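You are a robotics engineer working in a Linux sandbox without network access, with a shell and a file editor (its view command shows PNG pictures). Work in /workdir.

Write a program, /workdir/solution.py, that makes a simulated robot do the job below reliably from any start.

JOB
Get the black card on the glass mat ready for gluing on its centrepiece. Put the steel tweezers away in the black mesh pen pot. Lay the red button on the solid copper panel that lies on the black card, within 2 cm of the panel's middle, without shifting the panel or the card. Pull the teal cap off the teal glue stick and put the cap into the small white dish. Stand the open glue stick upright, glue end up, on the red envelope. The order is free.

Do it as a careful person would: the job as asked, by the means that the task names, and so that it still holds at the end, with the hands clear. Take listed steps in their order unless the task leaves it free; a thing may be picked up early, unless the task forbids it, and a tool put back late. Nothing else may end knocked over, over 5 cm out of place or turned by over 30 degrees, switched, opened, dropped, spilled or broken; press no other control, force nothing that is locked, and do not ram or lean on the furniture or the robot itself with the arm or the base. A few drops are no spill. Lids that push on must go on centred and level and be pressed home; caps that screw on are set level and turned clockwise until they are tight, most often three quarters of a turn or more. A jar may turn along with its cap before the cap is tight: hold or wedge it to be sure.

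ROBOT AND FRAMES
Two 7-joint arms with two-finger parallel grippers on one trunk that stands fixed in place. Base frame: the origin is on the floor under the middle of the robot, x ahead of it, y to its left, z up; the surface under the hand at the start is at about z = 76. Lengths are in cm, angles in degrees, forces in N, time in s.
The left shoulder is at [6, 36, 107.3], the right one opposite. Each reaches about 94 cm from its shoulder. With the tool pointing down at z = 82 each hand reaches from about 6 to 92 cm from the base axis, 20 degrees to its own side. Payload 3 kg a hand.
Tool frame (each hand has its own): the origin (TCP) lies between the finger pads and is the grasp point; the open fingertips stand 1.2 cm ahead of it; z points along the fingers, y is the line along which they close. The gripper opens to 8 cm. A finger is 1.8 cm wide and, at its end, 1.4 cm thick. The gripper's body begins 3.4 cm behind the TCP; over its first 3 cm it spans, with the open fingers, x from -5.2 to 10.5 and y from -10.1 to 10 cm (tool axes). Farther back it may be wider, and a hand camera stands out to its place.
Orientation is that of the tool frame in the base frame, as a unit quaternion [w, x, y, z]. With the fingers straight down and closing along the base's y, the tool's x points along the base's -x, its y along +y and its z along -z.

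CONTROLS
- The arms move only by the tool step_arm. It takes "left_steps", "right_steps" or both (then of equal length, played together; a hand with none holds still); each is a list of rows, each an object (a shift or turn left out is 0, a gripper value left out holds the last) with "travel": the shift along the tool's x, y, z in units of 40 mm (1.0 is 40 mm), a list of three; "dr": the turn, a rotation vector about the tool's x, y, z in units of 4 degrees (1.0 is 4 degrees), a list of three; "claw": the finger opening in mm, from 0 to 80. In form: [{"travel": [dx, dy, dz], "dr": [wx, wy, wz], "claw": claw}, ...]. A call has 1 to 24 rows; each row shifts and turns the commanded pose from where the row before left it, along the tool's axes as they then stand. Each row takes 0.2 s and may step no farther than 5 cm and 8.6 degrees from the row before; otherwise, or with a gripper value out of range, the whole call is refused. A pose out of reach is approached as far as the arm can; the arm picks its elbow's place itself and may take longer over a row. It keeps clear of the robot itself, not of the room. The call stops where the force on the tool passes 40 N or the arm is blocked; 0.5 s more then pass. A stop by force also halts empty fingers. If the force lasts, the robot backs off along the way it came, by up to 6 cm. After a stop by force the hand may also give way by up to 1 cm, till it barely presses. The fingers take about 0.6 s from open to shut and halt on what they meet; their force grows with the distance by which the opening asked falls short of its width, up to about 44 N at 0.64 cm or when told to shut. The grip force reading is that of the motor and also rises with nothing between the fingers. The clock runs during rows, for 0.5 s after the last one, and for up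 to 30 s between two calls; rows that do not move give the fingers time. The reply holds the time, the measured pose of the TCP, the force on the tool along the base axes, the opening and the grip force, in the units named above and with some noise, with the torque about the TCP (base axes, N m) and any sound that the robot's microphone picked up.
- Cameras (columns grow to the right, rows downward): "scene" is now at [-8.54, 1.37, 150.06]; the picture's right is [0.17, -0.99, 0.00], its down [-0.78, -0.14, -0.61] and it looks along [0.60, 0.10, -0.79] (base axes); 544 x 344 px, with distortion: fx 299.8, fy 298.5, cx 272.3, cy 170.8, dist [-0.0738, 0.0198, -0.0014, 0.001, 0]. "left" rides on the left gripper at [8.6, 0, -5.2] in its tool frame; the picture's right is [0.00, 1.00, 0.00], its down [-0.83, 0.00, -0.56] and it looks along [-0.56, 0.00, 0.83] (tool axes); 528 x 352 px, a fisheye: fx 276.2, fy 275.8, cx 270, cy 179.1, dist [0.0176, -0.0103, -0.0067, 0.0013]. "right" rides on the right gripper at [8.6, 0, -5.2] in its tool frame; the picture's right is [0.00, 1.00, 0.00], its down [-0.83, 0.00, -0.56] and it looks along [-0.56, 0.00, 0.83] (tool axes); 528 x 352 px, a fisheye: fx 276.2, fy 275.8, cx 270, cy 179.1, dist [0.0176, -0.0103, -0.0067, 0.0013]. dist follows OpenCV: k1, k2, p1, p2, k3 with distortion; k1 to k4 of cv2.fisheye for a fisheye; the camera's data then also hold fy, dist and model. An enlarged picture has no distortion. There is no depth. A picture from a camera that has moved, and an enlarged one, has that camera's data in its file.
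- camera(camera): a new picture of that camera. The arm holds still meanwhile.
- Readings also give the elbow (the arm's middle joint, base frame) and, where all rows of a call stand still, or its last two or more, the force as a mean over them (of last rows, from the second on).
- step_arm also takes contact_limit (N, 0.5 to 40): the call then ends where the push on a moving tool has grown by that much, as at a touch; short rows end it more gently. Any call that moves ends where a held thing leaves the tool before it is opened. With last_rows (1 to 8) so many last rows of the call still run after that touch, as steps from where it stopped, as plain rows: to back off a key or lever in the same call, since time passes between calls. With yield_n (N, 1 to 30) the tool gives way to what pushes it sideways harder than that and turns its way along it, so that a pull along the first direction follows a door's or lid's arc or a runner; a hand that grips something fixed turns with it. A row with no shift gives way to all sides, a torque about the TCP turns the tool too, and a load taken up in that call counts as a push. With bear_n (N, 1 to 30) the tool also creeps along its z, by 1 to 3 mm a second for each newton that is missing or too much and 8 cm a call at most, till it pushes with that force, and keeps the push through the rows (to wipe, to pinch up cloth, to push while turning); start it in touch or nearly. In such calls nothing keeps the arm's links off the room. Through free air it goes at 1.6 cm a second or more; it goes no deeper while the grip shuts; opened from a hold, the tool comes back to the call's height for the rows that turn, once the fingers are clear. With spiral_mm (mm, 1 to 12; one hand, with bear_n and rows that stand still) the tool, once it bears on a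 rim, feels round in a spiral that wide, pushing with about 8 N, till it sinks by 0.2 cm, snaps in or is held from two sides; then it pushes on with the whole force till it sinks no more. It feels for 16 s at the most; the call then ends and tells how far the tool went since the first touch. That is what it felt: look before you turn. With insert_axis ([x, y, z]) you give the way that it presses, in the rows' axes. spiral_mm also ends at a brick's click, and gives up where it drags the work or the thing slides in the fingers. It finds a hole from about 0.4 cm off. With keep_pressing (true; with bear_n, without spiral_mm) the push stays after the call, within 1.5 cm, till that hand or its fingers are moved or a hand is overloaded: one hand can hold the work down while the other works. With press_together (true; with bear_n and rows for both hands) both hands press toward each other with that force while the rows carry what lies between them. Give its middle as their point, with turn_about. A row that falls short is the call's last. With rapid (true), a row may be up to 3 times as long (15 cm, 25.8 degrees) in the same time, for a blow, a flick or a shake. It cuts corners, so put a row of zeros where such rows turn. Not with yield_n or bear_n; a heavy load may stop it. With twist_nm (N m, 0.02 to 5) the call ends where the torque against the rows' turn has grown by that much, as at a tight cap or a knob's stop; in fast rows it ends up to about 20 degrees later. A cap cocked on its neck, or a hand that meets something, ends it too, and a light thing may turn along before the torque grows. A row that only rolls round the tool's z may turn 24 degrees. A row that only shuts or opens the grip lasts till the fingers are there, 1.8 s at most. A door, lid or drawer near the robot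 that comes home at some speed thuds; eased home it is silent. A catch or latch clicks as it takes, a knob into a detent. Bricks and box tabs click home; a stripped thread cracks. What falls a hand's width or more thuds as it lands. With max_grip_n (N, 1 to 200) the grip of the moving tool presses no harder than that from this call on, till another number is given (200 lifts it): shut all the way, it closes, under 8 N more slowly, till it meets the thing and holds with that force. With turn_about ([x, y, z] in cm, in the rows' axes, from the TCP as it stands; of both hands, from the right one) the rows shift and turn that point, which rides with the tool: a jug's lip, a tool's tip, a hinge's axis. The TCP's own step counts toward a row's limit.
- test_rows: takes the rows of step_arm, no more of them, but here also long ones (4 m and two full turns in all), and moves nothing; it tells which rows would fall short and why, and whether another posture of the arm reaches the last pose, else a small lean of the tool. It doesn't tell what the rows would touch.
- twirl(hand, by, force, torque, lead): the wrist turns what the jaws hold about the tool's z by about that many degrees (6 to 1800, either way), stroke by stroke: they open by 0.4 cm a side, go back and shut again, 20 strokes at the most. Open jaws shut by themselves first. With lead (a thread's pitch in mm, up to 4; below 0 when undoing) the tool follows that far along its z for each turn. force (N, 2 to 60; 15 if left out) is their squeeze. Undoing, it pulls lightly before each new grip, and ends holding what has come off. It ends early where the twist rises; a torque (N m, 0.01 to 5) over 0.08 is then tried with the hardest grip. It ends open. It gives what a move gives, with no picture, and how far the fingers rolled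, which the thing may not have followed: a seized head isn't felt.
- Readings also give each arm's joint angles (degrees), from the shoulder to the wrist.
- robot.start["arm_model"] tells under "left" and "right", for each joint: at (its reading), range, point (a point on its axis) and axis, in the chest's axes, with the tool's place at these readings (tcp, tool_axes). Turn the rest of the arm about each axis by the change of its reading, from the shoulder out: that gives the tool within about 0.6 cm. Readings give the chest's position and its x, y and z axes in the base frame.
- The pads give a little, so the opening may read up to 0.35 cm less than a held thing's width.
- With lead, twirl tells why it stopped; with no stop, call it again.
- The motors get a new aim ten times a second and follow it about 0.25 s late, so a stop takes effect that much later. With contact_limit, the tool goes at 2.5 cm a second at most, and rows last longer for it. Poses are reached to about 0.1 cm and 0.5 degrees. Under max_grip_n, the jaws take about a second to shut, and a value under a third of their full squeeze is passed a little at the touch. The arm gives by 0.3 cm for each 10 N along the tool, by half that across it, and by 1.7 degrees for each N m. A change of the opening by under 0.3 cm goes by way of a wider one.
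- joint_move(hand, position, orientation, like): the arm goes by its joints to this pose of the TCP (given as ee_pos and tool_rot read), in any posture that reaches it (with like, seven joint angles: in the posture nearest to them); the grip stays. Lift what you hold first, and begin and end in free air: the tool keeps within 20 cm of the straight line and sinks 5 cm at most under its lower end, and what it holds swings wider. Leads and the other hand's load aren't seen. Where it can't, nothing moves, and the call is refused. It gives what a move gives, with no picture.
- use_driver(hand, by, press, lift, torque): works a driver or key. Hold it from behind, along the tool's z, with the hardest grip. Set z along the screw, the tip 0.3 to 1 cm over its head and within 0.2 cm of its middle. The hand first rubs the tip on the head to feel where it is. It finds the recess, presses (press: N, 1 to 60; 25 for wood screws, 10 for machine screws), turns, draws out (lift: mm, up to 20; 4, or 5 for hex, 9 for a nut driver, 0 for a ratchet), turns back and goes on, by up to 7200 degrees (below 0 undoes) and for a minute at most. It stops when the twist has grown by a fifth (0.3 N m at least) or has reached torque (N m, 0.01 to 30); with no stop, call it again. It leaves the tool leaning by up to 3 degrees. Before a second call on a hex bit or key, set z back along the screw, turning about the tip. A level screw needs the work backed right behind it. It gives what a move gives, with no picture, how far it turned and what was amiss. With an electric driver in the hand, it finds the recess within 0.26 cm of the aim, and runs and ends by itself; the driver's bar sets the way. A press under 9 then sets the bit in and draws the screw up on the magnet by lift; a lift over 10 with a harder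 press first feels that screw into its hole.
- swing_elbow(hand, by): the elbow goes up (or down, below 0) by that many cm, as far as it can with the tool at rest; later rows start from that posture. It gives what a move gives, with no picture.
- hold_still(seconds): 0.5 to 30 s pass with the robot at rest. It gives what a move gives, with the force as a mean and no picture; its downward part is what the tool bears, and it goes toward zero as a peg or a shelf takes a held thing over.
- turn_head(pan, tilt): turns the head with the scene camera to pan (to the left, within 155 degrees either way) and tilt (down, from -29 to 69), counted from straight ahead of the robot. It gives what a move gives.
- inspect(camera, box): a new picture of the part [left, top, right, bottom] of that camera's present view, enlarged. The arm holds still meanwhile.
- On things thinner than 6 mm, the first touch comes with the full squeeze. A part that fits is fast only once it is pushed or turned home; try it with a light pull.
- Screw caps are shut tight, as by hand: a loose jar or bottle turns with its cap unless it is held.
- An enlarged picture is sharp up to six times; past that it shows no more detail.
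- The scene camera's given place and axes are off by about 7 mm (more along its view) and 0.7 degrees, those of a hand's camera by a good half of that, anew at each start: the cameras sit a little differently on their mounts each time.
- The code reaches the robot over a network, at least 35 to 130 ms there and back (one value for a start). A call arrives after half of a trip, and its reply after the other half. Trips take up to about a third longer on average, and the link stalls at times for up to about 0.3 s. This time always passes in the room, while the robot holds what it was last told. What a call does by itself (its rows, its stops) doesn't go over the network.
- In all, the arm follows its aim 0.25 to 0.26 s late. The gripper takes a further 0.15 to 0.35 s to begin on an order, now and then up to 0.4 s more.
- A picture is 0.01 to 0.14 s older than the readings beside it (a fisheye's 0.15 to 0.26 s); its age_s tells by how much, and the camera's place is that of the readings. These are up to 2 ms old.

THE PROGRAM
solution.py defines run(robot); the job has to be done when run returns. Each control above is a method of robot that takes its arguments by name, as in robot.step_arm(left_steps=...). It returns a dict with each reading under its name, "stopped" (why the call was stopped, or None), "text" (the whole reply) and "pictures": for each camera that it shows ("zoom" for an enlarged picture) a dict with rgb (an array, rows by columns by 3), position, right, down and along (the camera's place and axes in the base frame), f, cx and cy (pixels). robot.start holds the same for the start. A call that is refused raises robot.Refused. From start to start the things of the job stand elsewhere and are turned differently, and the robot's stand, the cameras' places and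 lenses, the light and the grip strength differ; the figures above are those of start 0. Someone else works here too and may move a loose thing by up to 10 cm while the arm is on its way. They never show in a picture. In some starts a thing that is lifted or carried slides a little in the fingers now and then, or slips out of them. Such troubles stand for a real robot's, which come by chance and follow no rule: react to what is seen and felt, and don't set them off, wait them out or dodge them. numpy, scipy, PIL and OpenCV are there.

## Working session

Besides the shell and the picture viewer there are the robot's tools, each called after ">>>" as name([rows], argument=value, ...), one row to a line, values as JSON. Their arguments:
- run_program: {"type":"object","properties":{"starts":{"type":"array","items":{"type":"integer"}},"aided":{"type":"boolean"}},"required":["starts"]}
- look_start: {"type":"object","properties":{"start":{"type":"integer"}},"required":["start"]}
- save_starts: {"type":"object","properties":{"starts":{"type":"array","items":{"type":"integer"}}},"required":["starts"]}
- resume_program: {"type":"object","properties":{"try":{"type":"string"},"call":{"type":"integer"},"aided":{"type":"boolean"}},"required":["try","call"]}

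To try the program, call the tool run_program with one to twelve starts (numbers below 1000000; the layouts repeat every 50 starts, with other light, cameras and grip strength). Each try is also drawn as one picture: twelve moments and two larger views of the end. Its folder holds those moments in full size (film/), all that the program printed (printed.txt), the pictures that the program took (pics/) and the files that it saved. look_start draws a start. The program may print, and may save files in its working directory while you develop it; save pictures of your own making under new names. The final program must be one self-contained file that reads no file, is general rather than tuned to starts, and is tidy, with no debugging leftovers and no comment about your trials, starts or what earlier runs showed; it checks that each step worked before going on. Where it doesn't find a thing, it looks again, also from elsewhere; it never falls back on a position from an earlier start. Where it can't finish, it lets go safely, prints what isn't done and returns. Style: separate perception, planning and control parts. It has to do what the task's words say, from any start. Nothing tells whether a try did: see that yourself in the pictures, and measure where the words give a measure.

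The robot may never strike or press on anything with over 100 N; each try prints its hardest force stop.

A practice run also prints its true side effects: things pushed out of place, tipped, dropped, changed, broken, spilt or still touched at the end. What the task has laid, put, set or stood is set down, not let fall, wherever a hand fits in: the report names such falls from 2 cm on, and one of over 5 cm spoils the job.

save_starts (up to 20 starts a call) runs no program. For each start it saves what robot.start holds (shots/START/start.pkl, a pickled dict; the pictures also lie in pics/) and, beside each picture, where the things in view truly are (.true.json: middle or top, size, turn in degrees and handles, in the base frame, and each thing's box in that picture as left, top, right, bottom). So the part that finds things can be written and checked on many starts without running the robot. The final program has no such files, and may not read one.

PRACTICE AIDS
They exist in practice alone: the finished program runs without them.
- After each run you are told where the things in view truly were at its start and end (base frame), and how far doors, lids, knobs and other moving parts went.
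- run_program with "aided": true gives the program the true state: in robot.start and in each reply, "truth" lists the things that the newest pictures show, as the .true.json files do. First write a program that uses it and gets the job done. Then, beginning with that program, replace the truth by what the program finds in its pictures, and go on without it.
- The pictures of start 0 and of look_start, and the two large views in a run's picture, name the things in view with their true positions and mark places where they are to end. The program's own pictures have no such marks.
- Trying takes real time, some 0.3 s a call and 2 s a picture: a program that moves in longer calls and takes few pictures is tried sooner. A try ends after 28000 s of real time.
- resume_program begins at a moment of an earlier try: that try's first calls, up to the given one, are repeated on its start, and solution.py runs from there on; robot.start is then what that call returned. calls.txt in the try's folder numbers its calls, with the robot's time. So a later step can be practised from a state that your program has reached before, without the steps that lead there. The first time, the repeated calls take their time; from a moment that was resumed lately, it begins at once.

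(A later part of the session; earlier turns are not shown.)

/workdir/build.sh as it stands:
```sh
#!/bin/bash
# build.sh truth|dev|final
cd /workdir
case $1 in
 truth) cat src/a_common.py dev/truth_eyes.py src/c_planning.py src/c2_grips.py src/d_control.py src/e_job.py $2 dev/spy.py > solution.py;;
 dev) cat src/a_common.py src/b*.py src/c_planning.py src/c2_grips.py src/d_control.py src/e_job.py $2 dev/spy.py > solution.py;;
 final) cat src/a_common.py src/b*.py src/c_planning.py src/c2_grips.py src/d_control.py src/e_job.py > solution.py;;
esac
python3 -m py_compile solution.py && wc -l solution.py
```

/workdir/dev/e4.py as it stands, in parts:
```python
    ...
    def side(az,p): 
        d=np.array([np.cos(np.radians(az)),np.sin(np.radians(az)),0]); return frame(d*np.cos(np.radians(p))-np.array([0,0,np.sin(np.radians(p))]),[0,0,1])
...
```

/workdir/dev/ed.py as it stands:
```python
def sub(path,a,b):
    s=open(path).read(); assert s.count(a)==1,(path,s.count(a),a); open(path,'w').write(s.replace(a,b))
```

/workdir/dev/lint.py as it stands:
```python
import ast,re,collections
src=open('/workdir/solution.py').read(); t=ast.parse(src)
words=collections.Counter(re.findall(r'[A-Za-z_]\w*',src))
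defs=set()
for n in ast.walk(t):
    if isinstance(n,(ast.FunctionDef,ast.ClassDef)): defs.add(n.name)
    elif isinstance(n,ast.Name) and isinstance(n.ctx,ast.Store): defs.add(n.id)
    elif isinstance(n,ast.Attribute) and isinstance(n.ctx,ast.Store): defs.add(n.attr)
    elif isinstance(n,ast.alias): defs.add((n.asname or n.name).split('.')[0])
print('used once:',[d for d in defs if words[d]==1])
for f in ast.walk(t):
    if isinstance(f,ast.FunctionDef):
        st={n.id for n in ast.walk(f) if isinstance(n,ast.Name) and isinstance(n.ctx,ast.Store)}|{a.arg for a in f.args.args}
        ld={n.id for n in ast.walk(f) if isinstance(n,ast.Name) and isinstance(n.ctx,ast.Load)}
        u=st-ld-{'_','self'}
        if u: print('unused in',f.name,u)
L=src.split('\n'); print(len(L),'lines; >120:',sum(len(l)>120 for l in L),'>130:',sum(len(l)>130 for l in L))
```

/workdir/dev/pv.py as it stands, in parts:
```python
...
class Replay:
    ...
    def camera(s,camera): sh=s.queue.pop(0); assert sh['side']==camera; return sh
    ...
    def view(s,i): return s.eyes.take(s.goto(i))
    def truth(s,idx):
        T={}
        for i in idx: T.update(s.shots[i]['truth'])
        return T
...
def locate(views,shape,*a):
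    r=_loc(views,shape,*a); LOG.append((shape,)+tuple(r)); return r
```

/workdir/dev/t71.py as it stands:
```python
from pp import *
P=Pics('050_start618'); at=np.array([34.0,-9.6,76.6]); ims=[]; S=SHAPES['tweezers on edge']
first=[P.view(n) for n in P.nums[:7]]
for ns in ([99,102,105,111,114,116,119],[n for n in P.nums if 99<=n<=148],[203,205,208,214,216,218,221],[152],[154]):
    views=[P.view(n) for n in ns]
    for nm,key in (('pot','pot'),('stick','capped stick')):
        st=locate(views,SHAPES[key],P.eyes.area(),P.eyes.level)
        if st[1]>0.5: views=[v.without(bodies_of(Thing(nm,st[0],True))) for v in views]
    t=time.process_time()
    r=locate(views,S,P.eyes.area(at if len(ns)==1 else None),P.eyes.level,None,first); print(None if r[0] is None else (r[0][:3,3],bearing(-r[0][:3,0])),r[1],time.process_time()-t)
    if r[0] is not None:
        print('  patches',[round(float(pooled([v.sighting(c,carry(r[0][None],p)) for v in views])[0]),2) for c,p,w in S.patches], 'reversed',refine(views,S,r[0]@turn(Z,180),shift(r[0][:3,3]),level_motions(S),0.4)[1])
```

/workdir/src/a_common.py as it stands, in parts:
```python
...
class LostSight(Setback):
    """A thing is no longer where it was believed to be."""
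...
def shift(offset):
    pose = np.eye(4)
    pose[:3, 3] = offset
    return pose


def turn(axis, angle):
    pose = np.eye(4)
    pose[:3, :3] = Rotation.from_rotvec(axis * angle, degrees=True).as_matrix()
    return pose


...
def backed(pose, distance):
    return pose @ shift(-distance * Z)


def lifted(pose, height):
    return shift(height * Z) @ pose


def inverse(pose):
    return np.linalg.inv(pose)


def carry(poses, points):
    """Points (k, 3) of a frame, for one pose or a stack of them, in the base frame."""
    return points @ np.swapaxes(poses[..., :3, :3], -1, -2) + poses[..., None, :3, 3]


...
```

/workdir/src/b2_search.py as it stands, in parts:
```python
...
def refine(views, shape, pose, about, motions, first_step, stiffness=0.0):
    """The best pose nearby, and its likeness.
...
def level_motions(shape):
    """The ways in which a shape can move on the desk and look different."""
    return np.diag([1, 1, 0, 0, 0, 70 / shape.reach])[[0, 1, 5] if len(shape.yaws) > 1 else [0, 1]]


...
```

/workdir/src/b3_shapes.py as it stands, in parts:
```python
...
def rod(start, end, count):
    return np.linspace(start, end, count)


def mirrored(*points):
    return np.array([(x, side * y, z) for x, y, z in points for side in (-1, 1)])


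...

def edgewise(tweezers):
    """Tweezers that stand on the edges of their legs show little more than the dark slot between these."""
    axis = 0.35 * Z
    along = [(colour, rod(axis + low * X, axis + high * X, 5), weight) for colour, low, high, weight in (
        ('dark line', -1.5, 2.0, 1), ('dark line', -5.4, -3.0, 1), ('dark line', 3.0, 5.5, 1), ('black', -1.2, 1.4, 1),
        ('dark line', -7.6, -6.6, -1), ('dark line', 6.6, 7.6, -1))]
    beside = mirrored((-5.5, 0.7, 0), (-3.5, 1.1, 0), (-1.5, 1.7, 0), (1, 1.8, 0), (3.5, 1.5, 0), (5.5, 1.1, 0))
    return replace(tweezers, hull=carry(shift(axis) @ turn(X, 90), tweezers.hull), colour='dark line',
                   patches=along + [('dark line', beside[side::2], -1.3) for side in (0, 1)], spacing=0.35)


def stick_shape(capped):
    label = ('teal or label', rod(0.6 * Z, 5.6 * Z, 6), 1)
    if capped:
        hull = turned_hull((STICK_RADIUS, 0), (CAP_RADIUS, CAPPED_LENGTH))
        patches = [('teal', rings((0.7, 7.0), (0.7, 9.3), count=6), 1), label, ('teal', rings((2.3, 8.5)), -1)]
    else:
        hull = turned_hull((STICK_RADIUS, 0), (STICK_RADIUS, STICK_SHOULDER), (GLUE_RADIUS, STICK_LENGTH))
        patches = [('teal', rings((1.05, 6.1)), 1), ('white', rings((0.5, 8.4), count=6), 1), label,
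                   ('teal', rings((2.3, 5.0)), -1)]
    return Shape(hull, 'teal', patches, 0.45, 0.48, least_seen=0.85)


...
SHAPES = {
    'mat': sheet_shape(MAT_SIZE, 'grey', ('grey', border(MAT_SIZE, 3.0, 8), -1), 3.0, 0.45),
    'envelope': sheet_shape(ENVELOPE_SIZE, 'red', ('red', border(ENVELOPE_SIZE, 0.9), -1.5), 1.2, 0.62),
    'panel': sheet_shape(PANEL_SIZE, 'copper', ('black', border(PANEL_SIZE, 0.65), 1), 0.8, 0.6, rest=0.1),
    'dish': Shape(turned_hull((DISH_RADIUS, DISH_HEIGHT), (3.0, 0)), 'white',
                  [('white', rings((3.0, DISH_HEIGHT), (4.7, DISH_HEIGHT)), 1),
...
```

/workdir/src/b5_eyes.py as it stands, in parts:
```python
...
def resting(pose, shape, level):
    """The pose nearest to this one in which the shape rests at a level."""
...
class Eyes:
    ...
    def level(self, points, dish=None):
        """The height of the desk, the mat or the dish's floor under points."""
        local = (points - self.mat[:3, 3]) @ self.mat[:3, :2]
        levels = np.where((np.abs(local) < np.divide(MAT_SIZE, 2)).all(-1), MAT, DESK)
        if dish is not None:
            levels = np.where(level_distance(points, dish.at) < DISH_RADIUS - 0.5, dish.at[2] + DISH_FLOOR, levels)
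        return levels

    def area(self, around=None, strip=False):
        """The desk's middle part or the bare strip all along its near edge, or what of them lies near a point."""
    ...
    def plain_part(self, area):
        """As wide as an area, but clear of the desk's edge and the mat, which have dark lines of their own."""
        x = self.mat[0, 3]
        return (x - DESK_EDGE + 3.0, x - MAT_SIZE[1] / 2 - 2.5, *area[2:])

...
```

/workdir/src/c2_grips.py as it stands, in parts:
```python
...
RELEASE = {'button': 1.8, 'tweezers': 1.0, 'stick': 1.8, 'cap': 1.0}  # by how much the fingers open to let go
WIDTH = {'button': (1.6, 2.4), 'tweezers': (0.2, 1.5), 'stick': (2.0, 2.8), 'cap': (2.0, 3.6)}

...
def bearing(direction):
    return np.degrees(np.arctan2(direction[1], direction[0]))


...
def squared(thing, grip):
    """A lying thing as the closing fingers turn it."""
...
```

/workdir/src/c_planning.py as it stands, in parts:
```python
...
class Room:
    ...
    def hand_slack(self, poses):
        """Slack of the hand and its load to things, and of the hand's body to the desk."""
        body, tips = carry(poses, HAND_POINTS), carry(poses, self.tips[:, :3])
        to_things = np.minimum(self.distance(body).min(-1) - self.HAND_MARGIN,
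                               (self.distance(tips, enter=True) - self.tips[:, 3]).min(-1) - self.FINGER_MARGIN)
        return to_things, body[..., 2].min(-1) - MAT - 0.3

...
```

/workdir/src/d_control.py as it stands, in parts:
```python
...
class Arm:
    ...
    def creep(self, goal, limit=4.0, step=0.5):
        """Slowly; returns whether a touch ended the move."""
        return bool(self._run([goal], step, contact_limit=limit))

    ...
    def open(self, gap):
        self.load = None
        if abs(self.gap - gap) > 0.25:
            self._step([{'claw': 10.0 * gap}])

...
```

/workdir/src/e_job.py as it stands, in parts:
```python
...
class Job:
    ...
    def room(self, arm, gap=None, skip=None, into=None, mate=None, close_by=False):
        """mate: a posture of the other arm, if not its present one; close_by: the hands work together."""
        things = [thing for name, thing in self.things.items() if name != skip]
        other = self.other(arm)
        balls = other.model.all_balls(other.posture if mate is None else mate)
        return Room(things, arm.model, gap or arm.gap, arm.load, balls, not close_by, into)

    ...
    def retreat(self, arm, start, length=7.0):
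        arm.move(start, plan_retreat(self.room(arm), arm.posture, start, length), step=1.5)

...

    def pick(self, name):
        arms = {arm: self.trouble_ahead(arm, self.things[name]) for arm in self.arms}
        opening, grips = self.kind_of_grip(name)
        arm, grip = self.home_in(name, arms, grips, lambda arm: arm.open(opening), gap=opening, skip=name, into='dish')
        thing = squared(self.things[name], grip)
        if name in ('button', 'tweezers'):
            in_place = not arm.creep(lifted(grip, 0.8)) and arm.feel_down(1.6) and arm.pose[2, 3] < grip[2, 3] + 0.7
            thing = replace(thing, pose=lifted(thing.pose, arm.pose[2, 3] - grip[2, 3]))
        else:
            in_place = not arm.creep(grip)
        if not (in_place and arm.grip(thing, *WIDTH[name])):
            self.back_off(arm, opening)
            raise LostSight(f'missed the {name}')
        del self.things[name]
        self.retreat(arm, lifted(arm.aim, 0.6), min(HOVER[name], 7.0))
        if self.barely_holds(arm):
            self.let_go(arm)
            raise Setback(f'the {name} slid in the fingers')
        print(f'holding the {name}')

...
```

```bash
cd /workdir && python3 - <<'E'
import sys,re; sys.path.insert(0,'dev')
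s=open('src/b3_shapes.py').read()
a=s.index('def edgewise'); b=s.index('def stick_shape')
s=s[:a]+'''def edgewise(tweezers):
    """Tweezers that stand on the edges of their legs show little more than the dark slot between these."""
    axis = 0.35 * Z
    patches = [(colour, rod(axis + low * X, axis + high * X, 5), weight) for colour, low, high, weight in (
        ('dark line', -1.5, 2.0, 1), ('dark line', -5.4, -3.0, 1), ('black', -1.2, 1.4, 1),
        ('dark line', -7.6, -6.6, -1), ('dark line', 6.6, 7.6, -1))]
    handle = mirrored(*rod((2.8, 0.45, 0.3), (5.2, 0.25, 0.3), 4))
    beside_point = mirrored(*rod((-3.2, 0.55, 0.3), (-5.2, 0.45, 0.3), 4))
    around = mirrored((-5.5, 0.7, 0), (-3.5, 1.1, 0), (-1.5, 1.7, 0), (1, 1.8, 0), (3.5, 1.5, 0), (5.5, 1.1, 0))
    patches += [('dark line', points, weight) for points, weight in (
        (handle, 1), (beside_point, -0.8), (around[::2], -1.3), (around[1::2], -1.3))]
    return replace(tweezers, hull=carry(shift(axis) @ turn(X, 90), tweezers.hull), colour='dark line',
                   patches=patches, spacing=0.35, enough=0.64)


'''+s[b:]
open('src/b3_shapes.py','w').write(s)
E
cat > dev/t73.py <<'E'
from pv import *
R=Replay('051_start618'); S=SHAPES['tweezers on edge']
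sets=[[n] for n in (24,26,135,162,164)]+[[4,6,9,14,16,18,21],[142,144,147,152,154,156,159]]
for ns in sets:
    idx=[i for i,sh in enumerate(R.shots) if sh['n'] in ns]; t=R.truth(idx)['steel craft tweezers']
    vs=[R.view(i) for i in idx]; at=np.array(t['centre']); out=[]
    for flip in (0,180):
        exp=resting(shift(at)@turn(Z,t['yaw']+180+flip),S,R.eyes.level(at))
        p,l=refine(vs,S,exp,shift(at),level_motions(S),0.4)
        d=inverse(exp)@p; out.append(f'{l:.3f} off {d[0,3]:.1f} {d[1,3]:.1f} turn {bearing(d[:3,0]):.0f}')
    p,l=locate(vs,S,R.eyes.plain_part(R.eyes.area(at)),R.eyes.level); d=inverse(exp@turn(Z,180))@p
    print(ns[0],' | '.join(out),f'|| {l:.3f} off {d[0,3]:.1f} {d[1,3]:.1f} turn {bearing(d[:3,0]):.0f}')
E
dev/py dev/t73.py; sed -i 's/P.eyes.area(at if len(ns)==1 else None),P.eyes.level,None,first)/P.eyes.plain_part(P.eyes.area(at if len(ns)==1 else None)),P.eyes.level)/' dev/t71.py; dev/py dev/t71.py
```

```text
24 0.742 off -0.5 -0.1 turn 0 | 0.702 off -0.6 0.0 turn 2 || 0.743 off -0.1 -0.1 turn 0
26 0.752 off -0.1 -0.1 turn 0 | 0.658 off -1.0 0.1 turn 1 || 0.763 off -0.3 -0.1 turn 0
135 0.715 off -0.3 -0.1 turn -0 | 0.680 off 0.1 -0.1 turn 0 || 0.714 off -0.5 -0.0 turn -1
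162 0.674 off -0.5 -0.0 turn -0 | 0.661 off -1.1 0.1 turn 2 || 0.678 off -0.9 -0.0 turn -1
164 0.641 off 0.1 -0.2 turn -1 | 0.713 off 0.2 0.0 turn 1 || 0.712 off 0.4 -0.1 turn -177
4 0.649 off 0.3 -0.1 turn 3 | 0.635 off -0.5 -0.1 turn 2 || 0.651 off -0.2 -0.1 turn 3
142 0.742 off -0.5 0.1 turn 3 | 0.722 off 0.2 0.4 turn -5 || 0.761 off 0.2 0.2 turn -178
(array([33.79, -9.38, 76.28]), np.float64(105.48280649602539)) 0.6840973281361122 1.9626966819999998
  patches [0.99, 0.95, 0.79, 0.0, 0.08, 0.98, 0.73, 0.1, 0.13] reversed 0.6750012398149914
(array([33.8 , -9.37, 76.28]), np.float64(104.98526271087893)) 0.6768111641667881 4.791551769
  patches [0.99, 0.97, 0.85, 0.0, 0.07, 0.99, 0.72, 0.19, 0.15] reversed 0.6554243007731914
(array([33.83, -9.6 , 76.28]), np.float64(107.50245621485351)) 0.6864994456718934 2.7407897199999987
  patches [0.99, 0.91, 0.83, 0.0, 0.03, 0.99, 0.63, 0.12, 0.23] reversed 0.65621876586224
(array([33.86, -9.42, 76.28]), np.float64(104.48771892573244)) 0.7271219504283076 0.31186550199999985
  patches [0.97, 0.95, 0.97, 0.01, 0.01, 0.97, 0.55, 0.01, 0.05] reversed 0.6715278723254693
(array([33.88, -9.46, 76.28]), np.float64(103.99017514058595)) 0.7424961924104688 0.3570367430000001
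  patches [0.97, 0.95, 0.96, 0.01, 0.01, 0.97, 0.47, 0.01, 0.02] reversed 0.6819378128397512
```

```bash
cd /workdir && python3 - <<'E'
import sys,re; sys.path.insert(0,'dev')
from ed import sub
s=open('src/b3_shapes.py').read()
a=s.index('def edgewise'); b=s.index('def stick_shape')
s=s[:a]+'''def edgewise(tweezers):
    """Tweezers on the edges of their legs show little but the dark slot between these; both ends look alike."""
    axis = 0.35 * Z
    patches = [(colour, rod(axis + low * X, axis + high * X, 5), weight) for colour, low, high, weight in (
        ('dark line', -1.5, 1.5, 1), ('dark line', -5.4, -3.0, 1), ('dark line', 3.0, 5.4, 1), ('black', -1.3, 1.3, 1),
        ('dark line', -7.6, -6.6, -1), ('dark line', 6.6, 7.6, -1))]
    around = mirrored(*((x, 1.8 - 0.025 * x ** 2, 0) for x in np.linspace(-5.5, 5.5, 6)))
    patches += [('dark line', around[side::2], -1.3) for side in (0, 1)]
    return replace(tweezers, hull=carry(shift(axis) @ turn(X, 90), tweezers.hull), colour='dark line',
                   patches=patches, spacing=0.35, enough=0.66, yaws=range(0, 180, 6))


'''+s[b:]
open('src/b3_shapes.py','w').write(s)
sub('src/e_job.py','''    def pick(self, name):
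''','''    def tip_over(self, arm, grip):
        """Lays tweezers flat that stand on edge, by a finger's push at their top toward the freer side."""
        start = lifted(grip, 0.8)
        if not arm.creep(start):
            arm.open(1.8)
            ends = np.array([start @ shift(side * 1.6 * Y) for side in (-1, 1)])
            arm.creep(ends[self.room(arm, skip='tweezers').hand_slack(ends)[0].argmax()])
        self.retreat(arm, backed(arm.aim, 5.0))

    def pick(self, name):
''')
sub('src/e_job.py','''        thing = squared(self.things[name], grip)
''','''        thing = squared(self.things[name], grip)
        if thing.on_edge:
            self.tip_over(arm, grip)
            raise LostSight('the tweezers stood on edge and had to be tipped over')
''')
E
dev/py dev/t73.py; dev/py dev/t71.py; ./build.sh dev dev/only_tw.py
```

```text
24 0.757 off 0.3 -0.1 turn 2 | 0.739 off -0.2 0.1 turn 3 || 0.734 off 0.0 -0.1 turn 179
26 0.754 off 0.4 -0.0 turn 1 | 0.740 off -0.1 0.1 turn -0 || 0.746 off -0.2 -0.0 turn 179
135 0.741 off -0.3 -0.0 turn -0 | 0.730 off 0.2 -0.0 turn -1 || 0.740 off -0.3 -0.1 turn -0
162 0.673 off -0.5 -0.1 turn -0 | 0.660 off 0.8 0.0 turn -0 || 0.676 off -0.8 -0.0 turn -1
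164 0.730 off -0.3 -0.0 turn 0 | 0.700 off 0.1 0.1 turn 3 || 0.733 off -0.9 0.0 turn -0
4 0.711 off 0.2 -0.0 turn 1 | 0.706 off 0.0 0.0 turn -1 || 0.707 off -0.1 -0.0 turn 180
142 0.766 off -0.4 0.2 turn 3 | 0.780 off 0.2 -0.2 turn 1 || 0.780 off -0.2 0.2 turn -178
(array([33.88, -9.65, 76.28]), np.float64(-77.50245621485352)) 0.7416674790656338 1.178773792
  patches [0.99, 0.98, 0.98, 0.79, 0.03, 0.01, 0.06, 0.05] reversed 0.7451445015158504
(array([33.87, -9.7 , 76.28]), np.float64(-78.00000000000001)) 0.7335909707480963 2.6129496999999997
  patches [0.99, 0.99, 0.98, 0.84, 0.03, 0.01, 0.11, 0.14] reversed 0.7347077914973661
(array([33.96, -9.74, 76.28]), np.float64(-76.97543785146485)) 0.7470468078597888 1.4284342799999994
  patches [0.99, 0.99, 0.99, 0.82, 0.02, 0.02, 0.06, 0.06] reversed 0.7480836401748786
(array([33.87, -9.6 , 76.28]), np.float64(-78.00000000000001)) 0.754512050100683 0.19783439300000083
  patches [0.97, 0.94, 0.97, 0.97, 0.01, 0.01, 0.06, 0.01] reversed 0.7626717691883371
(array([33.93, -9.7 , 76.28]), np.float64(-77.50245621485352)) 0.7506825096114154 0.19250178500000104
  patches [0.97, 0.95, 0.97, 0.97, 0.01, 0.01, 0.05, 0.01] reversed 0.7716449462852508
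2228 solution.py
```

>>> resume_program(try="050_start618", call=76, aided=true)

```text
start 618: the program ran to its end; ended at 1107 s after 451 calls; force stops 0; side effects: none; picture: runs/052_start618/film.png
truly, at the start (base frame, cm): steel craft tweezers middle [71.6, -7.2, 76.8], turned -122.0 degrees; pen pot middle [28.7, -21.8, 80.9], turned 52.0 degrees; button middle [19.8, 23.3, 76.2], turned 145.0 degrees; copper spacer panel middle [53.7, 14.5, 76.6], turned -93.0 degrees; glue stick middle [40.0, -13.0, 80.3], turned -90.0 degrees; small dish middle [56.4, -10.2, 77.7], turned -97.0 degrees; red envelope middle [26.6, 13.9, 76.0], turned -14.0 degrees; yellow gel pen cap middle [31.3, -19.3, 86.8], turned 52.0 degrees; glue stick cap middle [40.0, -13.0, 84.1], turned -90.0 degrees; red gel pen cap middle [30.5, -18.7, 86.7], turned 52.0 degrees; black card panel middle [53.7, 14.7, 76.5], turned -94.0 degrees; clear glue cap middle [67.7, 26.1, 78.1], turned -90.0 degrees; copper art deco frame middle [54.6, 4.6, 76.5], turned -95.0 degrees; glass craft mat middle [64.1, 14.7, 76.2], turned -90.0 degrees; yellow gel pen middle [29.6, -21.6, 82.3], turned 52.0 degrees; red gel pen middle [28.7, -20.9, 82.3], turned 52.0 degrees
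truly, at the end (base frame, cm): steel craft tweezers middle [35.1, -9.3, 76.6], turned 78.0 degrees; pen pot middle [28.7, -21.9, 80.9], turned 51.0 degrees; button middle [53.6, 14.5, 76.8], turned 122.0 degrees; copper spacer panel middle [53.7, 14.5, 76.6], turned -94.0 degrees; glue stick middle [40.1, -12.9, 80.3], turned -90.0 degrees; small dish middle [56.4, -10.2, 77.7], turned -97.0 degrees; red envelope middle [26.6, 13.9, 76.0], turned -14.0 degrees; red ink pad lid middle [75.0, -24.0, 77.4], turned -90.0 degrees; red ink pad middle [75.0, -24.0, 76.7], turned -90.0 degrees; crumpled purple tape middle [77.0, -3.8, 76.8], turned -90.0 degrees; cream greeting label middle [65.5, -23.5, 76.0], turned -87.0 degrees; noel stamp middle [83.5, -23.0, 77.5], turned -86.0 degrees; green ink pad lid middle [75.0, -34.0, 77.4], turned -90.0 degrees; white background panel middle [56.5, -25.0, 76.0], turned -92.0 degrees; green ink pad middle [75.0, -34.0, 76.7], turned -90.0 degrees; joy stamp middle [84.0, -31.5, 77.5], turned -97.0 degrees
truly, parts that move: tweezer leg turns from 0 (shut) to 4 (open) degrees: -0 at the start, -0 to -0 on the way, -0 at the end; sliding press bed slides from 0 (shut) to 170 (open) mm: 0 at the start, 0 to 0 on the way, 0 at the end; press crank turns from 0 (shut) to 360 (open) degrees: 0 at the start, 0 to 0 on the way, 0 at the end
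[46] ~~ survey: tweezers turn off [-0.22  0.98  0.  ] yaw 104.0
[51] ~~ look: tweezers turn off [-0.23  0.97  0.  ] yaw 104.0
[53] ~~ look: tweezers turn off [-0.24  0.97  0.  ] yaw 104.0
[57] setback: the tweezers stood on edge and had to be tipped over
[104] ~~ survey: tweezers turn off [0.1 1.  0. ] yaw 86.0
[109] ~~ look: tweezers turn off [0.07 1.   0.  ] yaw 86.0
[111] ~~ look: tweezers turn off [0.05 1.   0.  ] yaw 86.0
[115] setback: the tweezers stood on edge and had to be tipped over
[162] ~~ survey: tweezers turn off [0.08 1.   0.  ] yaw 87.0
[167] ~~ look: tweezers turn off [0.08 1.   0.  ] yaw 87.0
[169] ~~ look: tweezers turn off [0.03 1.   0.  ] yaw 87.0
[173] setback: the tweezers stood on edge and had to be tipped over
[220] ~~ survey: tweezers turn off [0.27 0.96 0.  ] yaw 74.0
[225] ~~ look: tweezers turn off [0.28 0.96 0.  ] yaw 74.0
[227] ~~ look: tweezers turn off [0.26 0.97 0.  ] yaw 74.0
[231] setback: the tweezers stood on edge and had to be tipped over
[278] ~~ survey: tweezers turn off [0.26 0.97 0.  ] yaw 75.0
[283] ~~ look: tweezers turn off [0.26 0.97 0.  ] yaw 75.0
[285] ~~ look: tweezers turn off [0.24 0.97 0.  ] yaw 75.0
[289] setback: the tweezers stood on edge and had to be tipped over
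[336] ~~ survey: tweezers turn off [0.24 0.97 0.  ] yaw 76.0
[341] ~~ look: tweezers turn off [0.21 0.98 0.  ] yaw 76.0
[343] ~~ look: tweezers turn off [0.21 0.98 0.  ] yaw 76.0
[347] setback: the tweezers stood on edge and had to be tipped over
[394] ~~ survey: tweezers turn off [0.39 0.92 0.  ] yaw 67.0
[398] ~~ look: tweezers turn off [0.39 0.92 0.  ] yaw 67.0
[400] ~~ look: tweezers turn off [0.37 0.93 0.  ] yaw 67.0
[404] setback: the tweezers stood on edge and had to be tipped over
[451] ~~ survey: tweezers turn off [0.23 0.97 0.  ] yaw 78.0
[451] cpu 199.7
```

```bash
cd /workdir && python3 - <<'E'
import sys,re; sys.path.insert(0,'dev')
from ed import sub
s=open('src/e_job.py').read()
a=s.index('    def tip_over'); b=s.index('    def pick(')
open('src/e_job.py','w').write(s[:a]+s[b:])
sub('src/e_job.py','''        if thing.on_edge:
            self.tip_over(arm, grip)
            raise LostSight('the tweezers stood on edge and had to be tipped over')
''','')
sub('src/c2_grips.py',"'tweezers': (0.2, 1.5)","'tweezers': (0.12, 1.5)")
E
cp dev/only_tw.py dev/only_tw2.py; echo "MOST_PICKS=2" >> dev/only_tw2.py; ./build.sh dev dev/only_tw2.py; rm runs/052_start618/shots.pkl
```

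```text
2217 solution.py
```

>>> resume_program(try="050_start618", call=76, aided=true)

```text
start 618: the program ran to its end; ended at 313 s after 80 calls; force stops 0; side effects: none; picture: runs/053_start618/film.png
truly, at the start (base frame, cm): steel craft tweezers middle [71.6, -7.2, 76.8], turned -122.0 degrees; pen pot middle [28.7, -21.8, 80.9], turned 52.0 degrees; button middle [19.8, 23.3, 76.2], turned 145.0 degrees; copper spacer panel middle [53.7, 14.5, 76.6], turned -93.0 degrees; glue stick middle [40.0, -13.0, 80.3], turned -90.0 degrees; small dish middle [56.4, -10.2, 77.7], turned -97.0 degrees; red envelope middle [26.6, 13.9, 76.0], turned -14.0 degrees; yellow gel pen cap middle [31.3, -19.3, 86.8], turned 52.0 degrees; glue stick cap middle [40.0, -13.0, 84.1], turned -90.0 degrees; red gel pen cap middle [30.5, -18.7, 86.7], turned 52.0 degrees; black card panel middle [53.7, 14.7, 76.5], turned -94.0 degrees; clear glue cap middle [67.7, 26.1, 78.1], turned -90.0 degrees; copper art deco frame middle [54.6, 4.6, 76.5], turned -95.0 degrees; glass craft mat middle [64.1, 14.7, 76.2], turned -90.0 degrees; yellow gel pen middle [29.6, -21.6, 82.3], turned 52.0 degrees; red gel pen middle [28.7, -20.9, 82.3], turned 52.0 degrees
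truly, at the end (base frame, cm): steel craft tweezers middle [28.8, -19.4, 82.2], turned 34.0 degrees; pen pot middle [28.7, -21.9, 80.9], turned 51.0 degrees; button middle [53.6, 14.5, 76.8], turned 122.0 degrees; copper spacer panel middle [53.7, 14.5, 76.6], turned -94.0 degrees; glue stick middle [40.1, -12.9, 80.3], turned -90.0 degrees; small dish middle [56.4, -10.2, 77.7], turned -97.0 degrees; red envelope middle [26.6, 13.9, 76.0], turned -14.0 degrees; red gel pen cap middle [30.5, -18.8, 86.7], turned 51.0 degrees; yellow gel pen cap middle [31.3, -19.4, 86.7], turned 51.0 degrees; tweezer leg middle [28.5, -19.3, 81.8], turned to -0.0 degrees (shut 0.0, open 4.0); red gel pen middle [28.8, -21.0, 82.2], turned 51.0 degrees; yellow gel pen middle [29.6, -21.6, 82.2], turned 51.0 degrees; glue stick cap middle [40.1, -12.9, 84.1], turned -90.0 degrees; craft glue bottle middle [37.7, -57.0, 77.5], turned -90.0 degrees; white insert paper middle [54.0, -60.5, 76.0]; cream card base middle [52.5, -40.5, 76.0], turned -88.0 degrees
truly, parts that move: tweezer leg turns from 0 (shut) to 4 (open) degrees: -0 at the start, -0 to 4 on the way, -0 at the end; sliding press bed slides from 0 (shut) to 170 (open) mm: 0 at the start, 0 to 0 on the way, 0 at the end; press crank turns from 0 (shut) to 360 (open) degrees: 0 at the start, 0 to 0 on the way, 0 at the end
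[46] ~~ survey: tweezers turn off [-0.22  0.98  0.  ] yaw 104.0
[51] ~~ look: tweezers turn off [-0.25  0.97  0.  ] yaw 104.0
[53] ~~ look: tweezers turn off [-0.22  0.97  0.  ] yaw 104.0
[57] holding the tweezers
[80] set the tweezers down
[80] cpu 35.2
```

```bash
cd /workdir && grep -v locate runs/053_start618/calls.log | sed -n 54,80p | cut -c1-200 | sed 's/ J \[[^]]*\]//'; echo; sed -n 24,40p runs/050_start616/calls.txt; ls runs/050_start616/pics | grep png | head -24 | tr '\n' ' '
```

```text
54 t=266.1 step_arm _work>work>pick>creep right [34.0, -9.33, 78.24] gap 3.39 F [-0.2, -0.6, 0.3]  
55 t=268.6 step_arm work>pick>feel_down>creep right [33.93, -9.45, 77.52] gap 3.39 F [0.4, -0.7, 0.3] stopped in row 10 (right hand): the force on the tool changed by
56 t=269.8 step_arm _work>work>pick>grip right [33.94, -9.45, 77.52] gap 0.63 F [-0.1, 0.5, 0.3]  
57 t=271.6 step_arm work>pick>retreat>move right [33.96, -9.49, 85.09] gap 0.63 F [-0.3, 0.0, -1.2]  
58 t=276.3 step_arm hand_over_tweezers>meet>go_to>move right [51.92, -10.64, 86.71] gap 0.63 F [0.2, 0.4, 1.3]  
59 t=277.6 step_arm carry_on>hand_over_tweezers>meet>open left [35.98, 54.01, 100.01] gap 3.35 F [-0.6, 0.1, 0.3]  
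60 t=279.7 joint_move meet>travel><genexpr>>swing left [49.12, 32.6, 97.55] gap 3.35 F [-0.8, -0.3, 0.3]  
61 t=281.8 joint_move meet>travel><genexpr>>swing left [52.0, 5.6, 94.5] gap 3.35 F [1.1, -0.3, 0.5]  
62 t=282.9 step_arm carry_on>hand_over_tweezers>meet>move left [51.91, 0.5, 91.47] gap 3.35 F [0.1, 0.1, 0.6]  
63 t=282.9 camera hand_over_tweezers>meet>look_at_load>take | tweezers in right: off [ 0.39 -0.07 -0.15] tilt 90
64 t=282.9 camera hand_over_tweezers>meet>look_at_load>take | tweezers in right: off [ 0.29 -0.07 -0.15] tilt 90
65 t=285.5 step_arm carry_on>hand_over_tweezers>meet>creep left [51.85, -2.13, 90.06] gap 3.35 F [-0.9, 0.0, 0.9]  
66 t=287.7 step_arm carry_on>hand_over_tweezers>meet>creep left [51.98, -5.71, 88.3] gap 3.35 F [0.2, -0.2, 0.0]  
67 t=288.8 step_arm carry_on>hand_over_tweezers>meet>grip left [52.01, -5.69, 88.3] gap 0.23 F [1.6, -0.1, 0.2]  
68 t=290.0 step_arm work>carry_on>hand_over_tweezers>open right [51.96, -10.63, 86.62] gap 2.99 F [0.0, 0.4, 0.9]  
69 t=291.8 step_arm work>carry_on>hand_over_tweezers>move right [51.93, -10.72, 95.56] gap 2.99 F [-0.2, -1.2, 0.7]  
70 t=294.1 joint_move swing>travel><genexpr>>swing right [36.0, -54.05, 99.94] gap 2.99 F [0.2, -0.5, 0.9]  
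71 t=298.9 step_arm put_in_place>home_in>go_to>move left [27.54, -19.95, 101.48] gap 0.23 F [-0.4, 0.2, -0.2]  
72 t=298.9 camera home_in>look_again>close_look>take | tweezers in left: off [-0.36  0.15  0.2 ] tilt 90
73 t=304.7 step_arm carry_on>put_in_place>home_in>creep left [27.34, -19.79, 89.58] gap 0.23 F [0.8, 0.3, -0.1]  
74 t=305.4 step_arm carry_on>put_in_place>home_in>creep left [27.37, -19.89, 89.13] gap 0.23 F [0.0, 0.0, 0.3]  
75 t=305.4 camera home_in>look_again>close_look>take | tweezers in left: off [-0.27  0.17  0.26] tilt 90
76 t=307.1 step_arm put_in_place>_set>set_down>creep left [27.44, -20.05, 88.32] gap 0.23 F [0.4, 0.9, 0.3]  
77 t=309.4 step_arm _set>set_down>feel_down>creep left [27.49, -20.1, 87.73] gap 0.23 F [0.0, 0.2, -0.6] stopped in row 9 (left hand): the force on the tool changed b
78 t=310.5 step_arm _set>set_down>back_off>open left [27.48, -20.1, 87.73] gap 1.22 F [1.2, 0.2, 0.2]  
79 t=312.9 step_arm set_down>back_off>retreat>move left [27.34, -20.16, 99.75] gap 1.22 F [0.2, 0.1, 0.2]  
80 t=312.9 camera set_down>look_again>close_look>take

24 55.7 s camera
25 60.9 s step_arm
26 61.4 s camera
27 63.3 s step_arm
28 65.8 s step_arm
29 67.2 s step_arm
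30 68.4 s step_arm
31 69.4 s joint_move
32 70.6 s joint_move
33 72.4 s joint_move
34 74.4 s joint_move
35 77.0 s joint_move
36 77.4 s camera
37 79.9 s joint_move
38 80.3 s camera
39 83.4 s joint_move
40 86.3 s joint_move
000_left.png 000_right.png 000_scene.png 006_left.png 008_left.png 012_left.png 017_right.png 020_right.png 022_right.png 026_right.png 032_right.png 035_right.png 047_left.png 050_left.png 054_left.png 060_right.png 063_right.png 065_right.png 069_right.png 074_right.png 077_right.png 084_right.png 086_right.png 093_right.png 
```

```bash
cd /workdir && cp -r src src_bak_1350 && cat > solution.py <<'E'
def run(robot):
    s=robot.start
    print(s['right_finger_gap'],s['right_gripper_force'],s['right_ee_pos'],s['stopped'],s.get('heard'))
    for i in range(3):
        r=robot.camera(camera='right')
        print(r['time_s'],r.get('right_finger_gap'),[(t['centre'],t['tilt']) for t in r['truth'] if t['name']=='button'])
        r=robot.hold_still(seconds=0.5); print(r['right_finger_gap'],r['stopped'],r.get('heard'))
E
```

```text
(no output)
```

>>> resume_program(try="050_start616", call=30, aided=true)

```text
start 616: the program crashed; ended at 69 s after 1 calls; force stops 0; side effects: none; picture: runs/054_start616/film.png
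truly, at the start (base frame, cm): steel craft tweezers middle [71.6, -7.2, 76.8], turned -122.0 degrees; pen pot middle [29.5, -18.1, 80.9], turned 53.0 degrees; button middle [25.6, 29.9, 76.2], turned 54.0 degrees; copper spacer panel middle [53.7, 14.5, 76.6], turned -93.0 degrees; glue stick middle [40.0, -13.0, 80.3], turned -90.0 degrees; small dish middle [56.5, -8.9, 77.7], turned -133.0 degrees; red envelope middle [31.8, 19.2, 76.0], turned -11.0 degrees; yellow gel pen cap middle [32.1, -15.6, 86.8], turned 53.0 degrees; red gel pen cap middle [31.2, -14.9, 86.7], turned 53.0 degrees; glue stick cap middle [40.0, -13.0, 84.1], turned -90.0 degrees; yellow gel pen middle [30.4, -17.9, 82.3], turned 53.0 degrees; red gel pen middle [29.5, -17.2, 82.3], turned 53.0 degrees; black card panel middle [53.7, 14.7, 76.5], turned -94.0 degrees; copper art deco frame middle [54.6, 4.6, 76.5], turned -95.0 degrees; clear glue cap middle [67.7, 26.1, 78.1], turned -90.0 degrees; glass craft mat middle [64.1, 14.7, 76.2], turned -90.0 degrees
truly, at the end (base frame, cm): steel craft tweezers middle [71.6, -7.2, 76.8], turned -122.0 degrees; pen pot middle [29.5, -18.1, 80.9], turned 53.0 degrees; button middle [25.7, 29.8, 76.2], turned 64.0 degrees; copper spacer panel middle [53.7, 14.5, 76.6], turned -93.0 degrees; glue stick middle [40.0, -13.0, 80.3], turned -90.0 degrees; small dish middle [56.5, -8.9, 77.7], turned -133.0 degrees; red envelope middle [31.8, 19.2, 76.0], turned -11.0 degrees; black card panel middle [53.7, 14.7, 76.5], turned -94.0 degrees; sliding press bed middle [64.4, 65.0, 81.3], slid to 0.0 (shut 0.0, open 17.0); copper art deco frame middle [54.6, 4.6, 76.5], turned -95.0 degrees; press crank middle [72.0, 61.8, 85.1], turned to 0.0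 degrees (shut 0.0, open 360.0); glass craft mat middle [64.1, 14.7, 76.2], turned -90.0 degrees; ruler middle [46.5, 87.0, 76.1], turned -89.0 degrees; clear glue cap middle [67.7, 26.1, 78.1], turned -90.0 degrees; red mounting card middle [60.0, 81.5, 76.0], turned -96.0 degrees
truly, parts that move: sliding press bed slides from 0 (shut) to 170 (open) mm: 0 at the start, 0 to 0 on the way, 0 at the end; press crank turns from 0 (shut) to 360 (open) degrees: 0 at the start, 0 to 0 on the way, 0 at the end; tweezer leg turns from 0 (shut) to 4 (open) degrees: -0 at the start, -0 to -0 on the way, -0 at the end
0.0 28.3 [25.47, 29.84, 80.84] None None
Traceback (most recent call last):
  File "solution.py", line 6, in run
    print(r['time_s'],r.get('right_finger_gap'),[(t['centre'],t['tilt']) for t in r['truth'] if t['name']=='button'])
          ~^^^^^^^^^^
KeyError: 'time_s'
```

```bash
cd /workdir && ./build.sh final && python3 dev/lint.py
```

```text
2135 solution.py
used once: []
2136 lines; >120: 0 >130: 0
```

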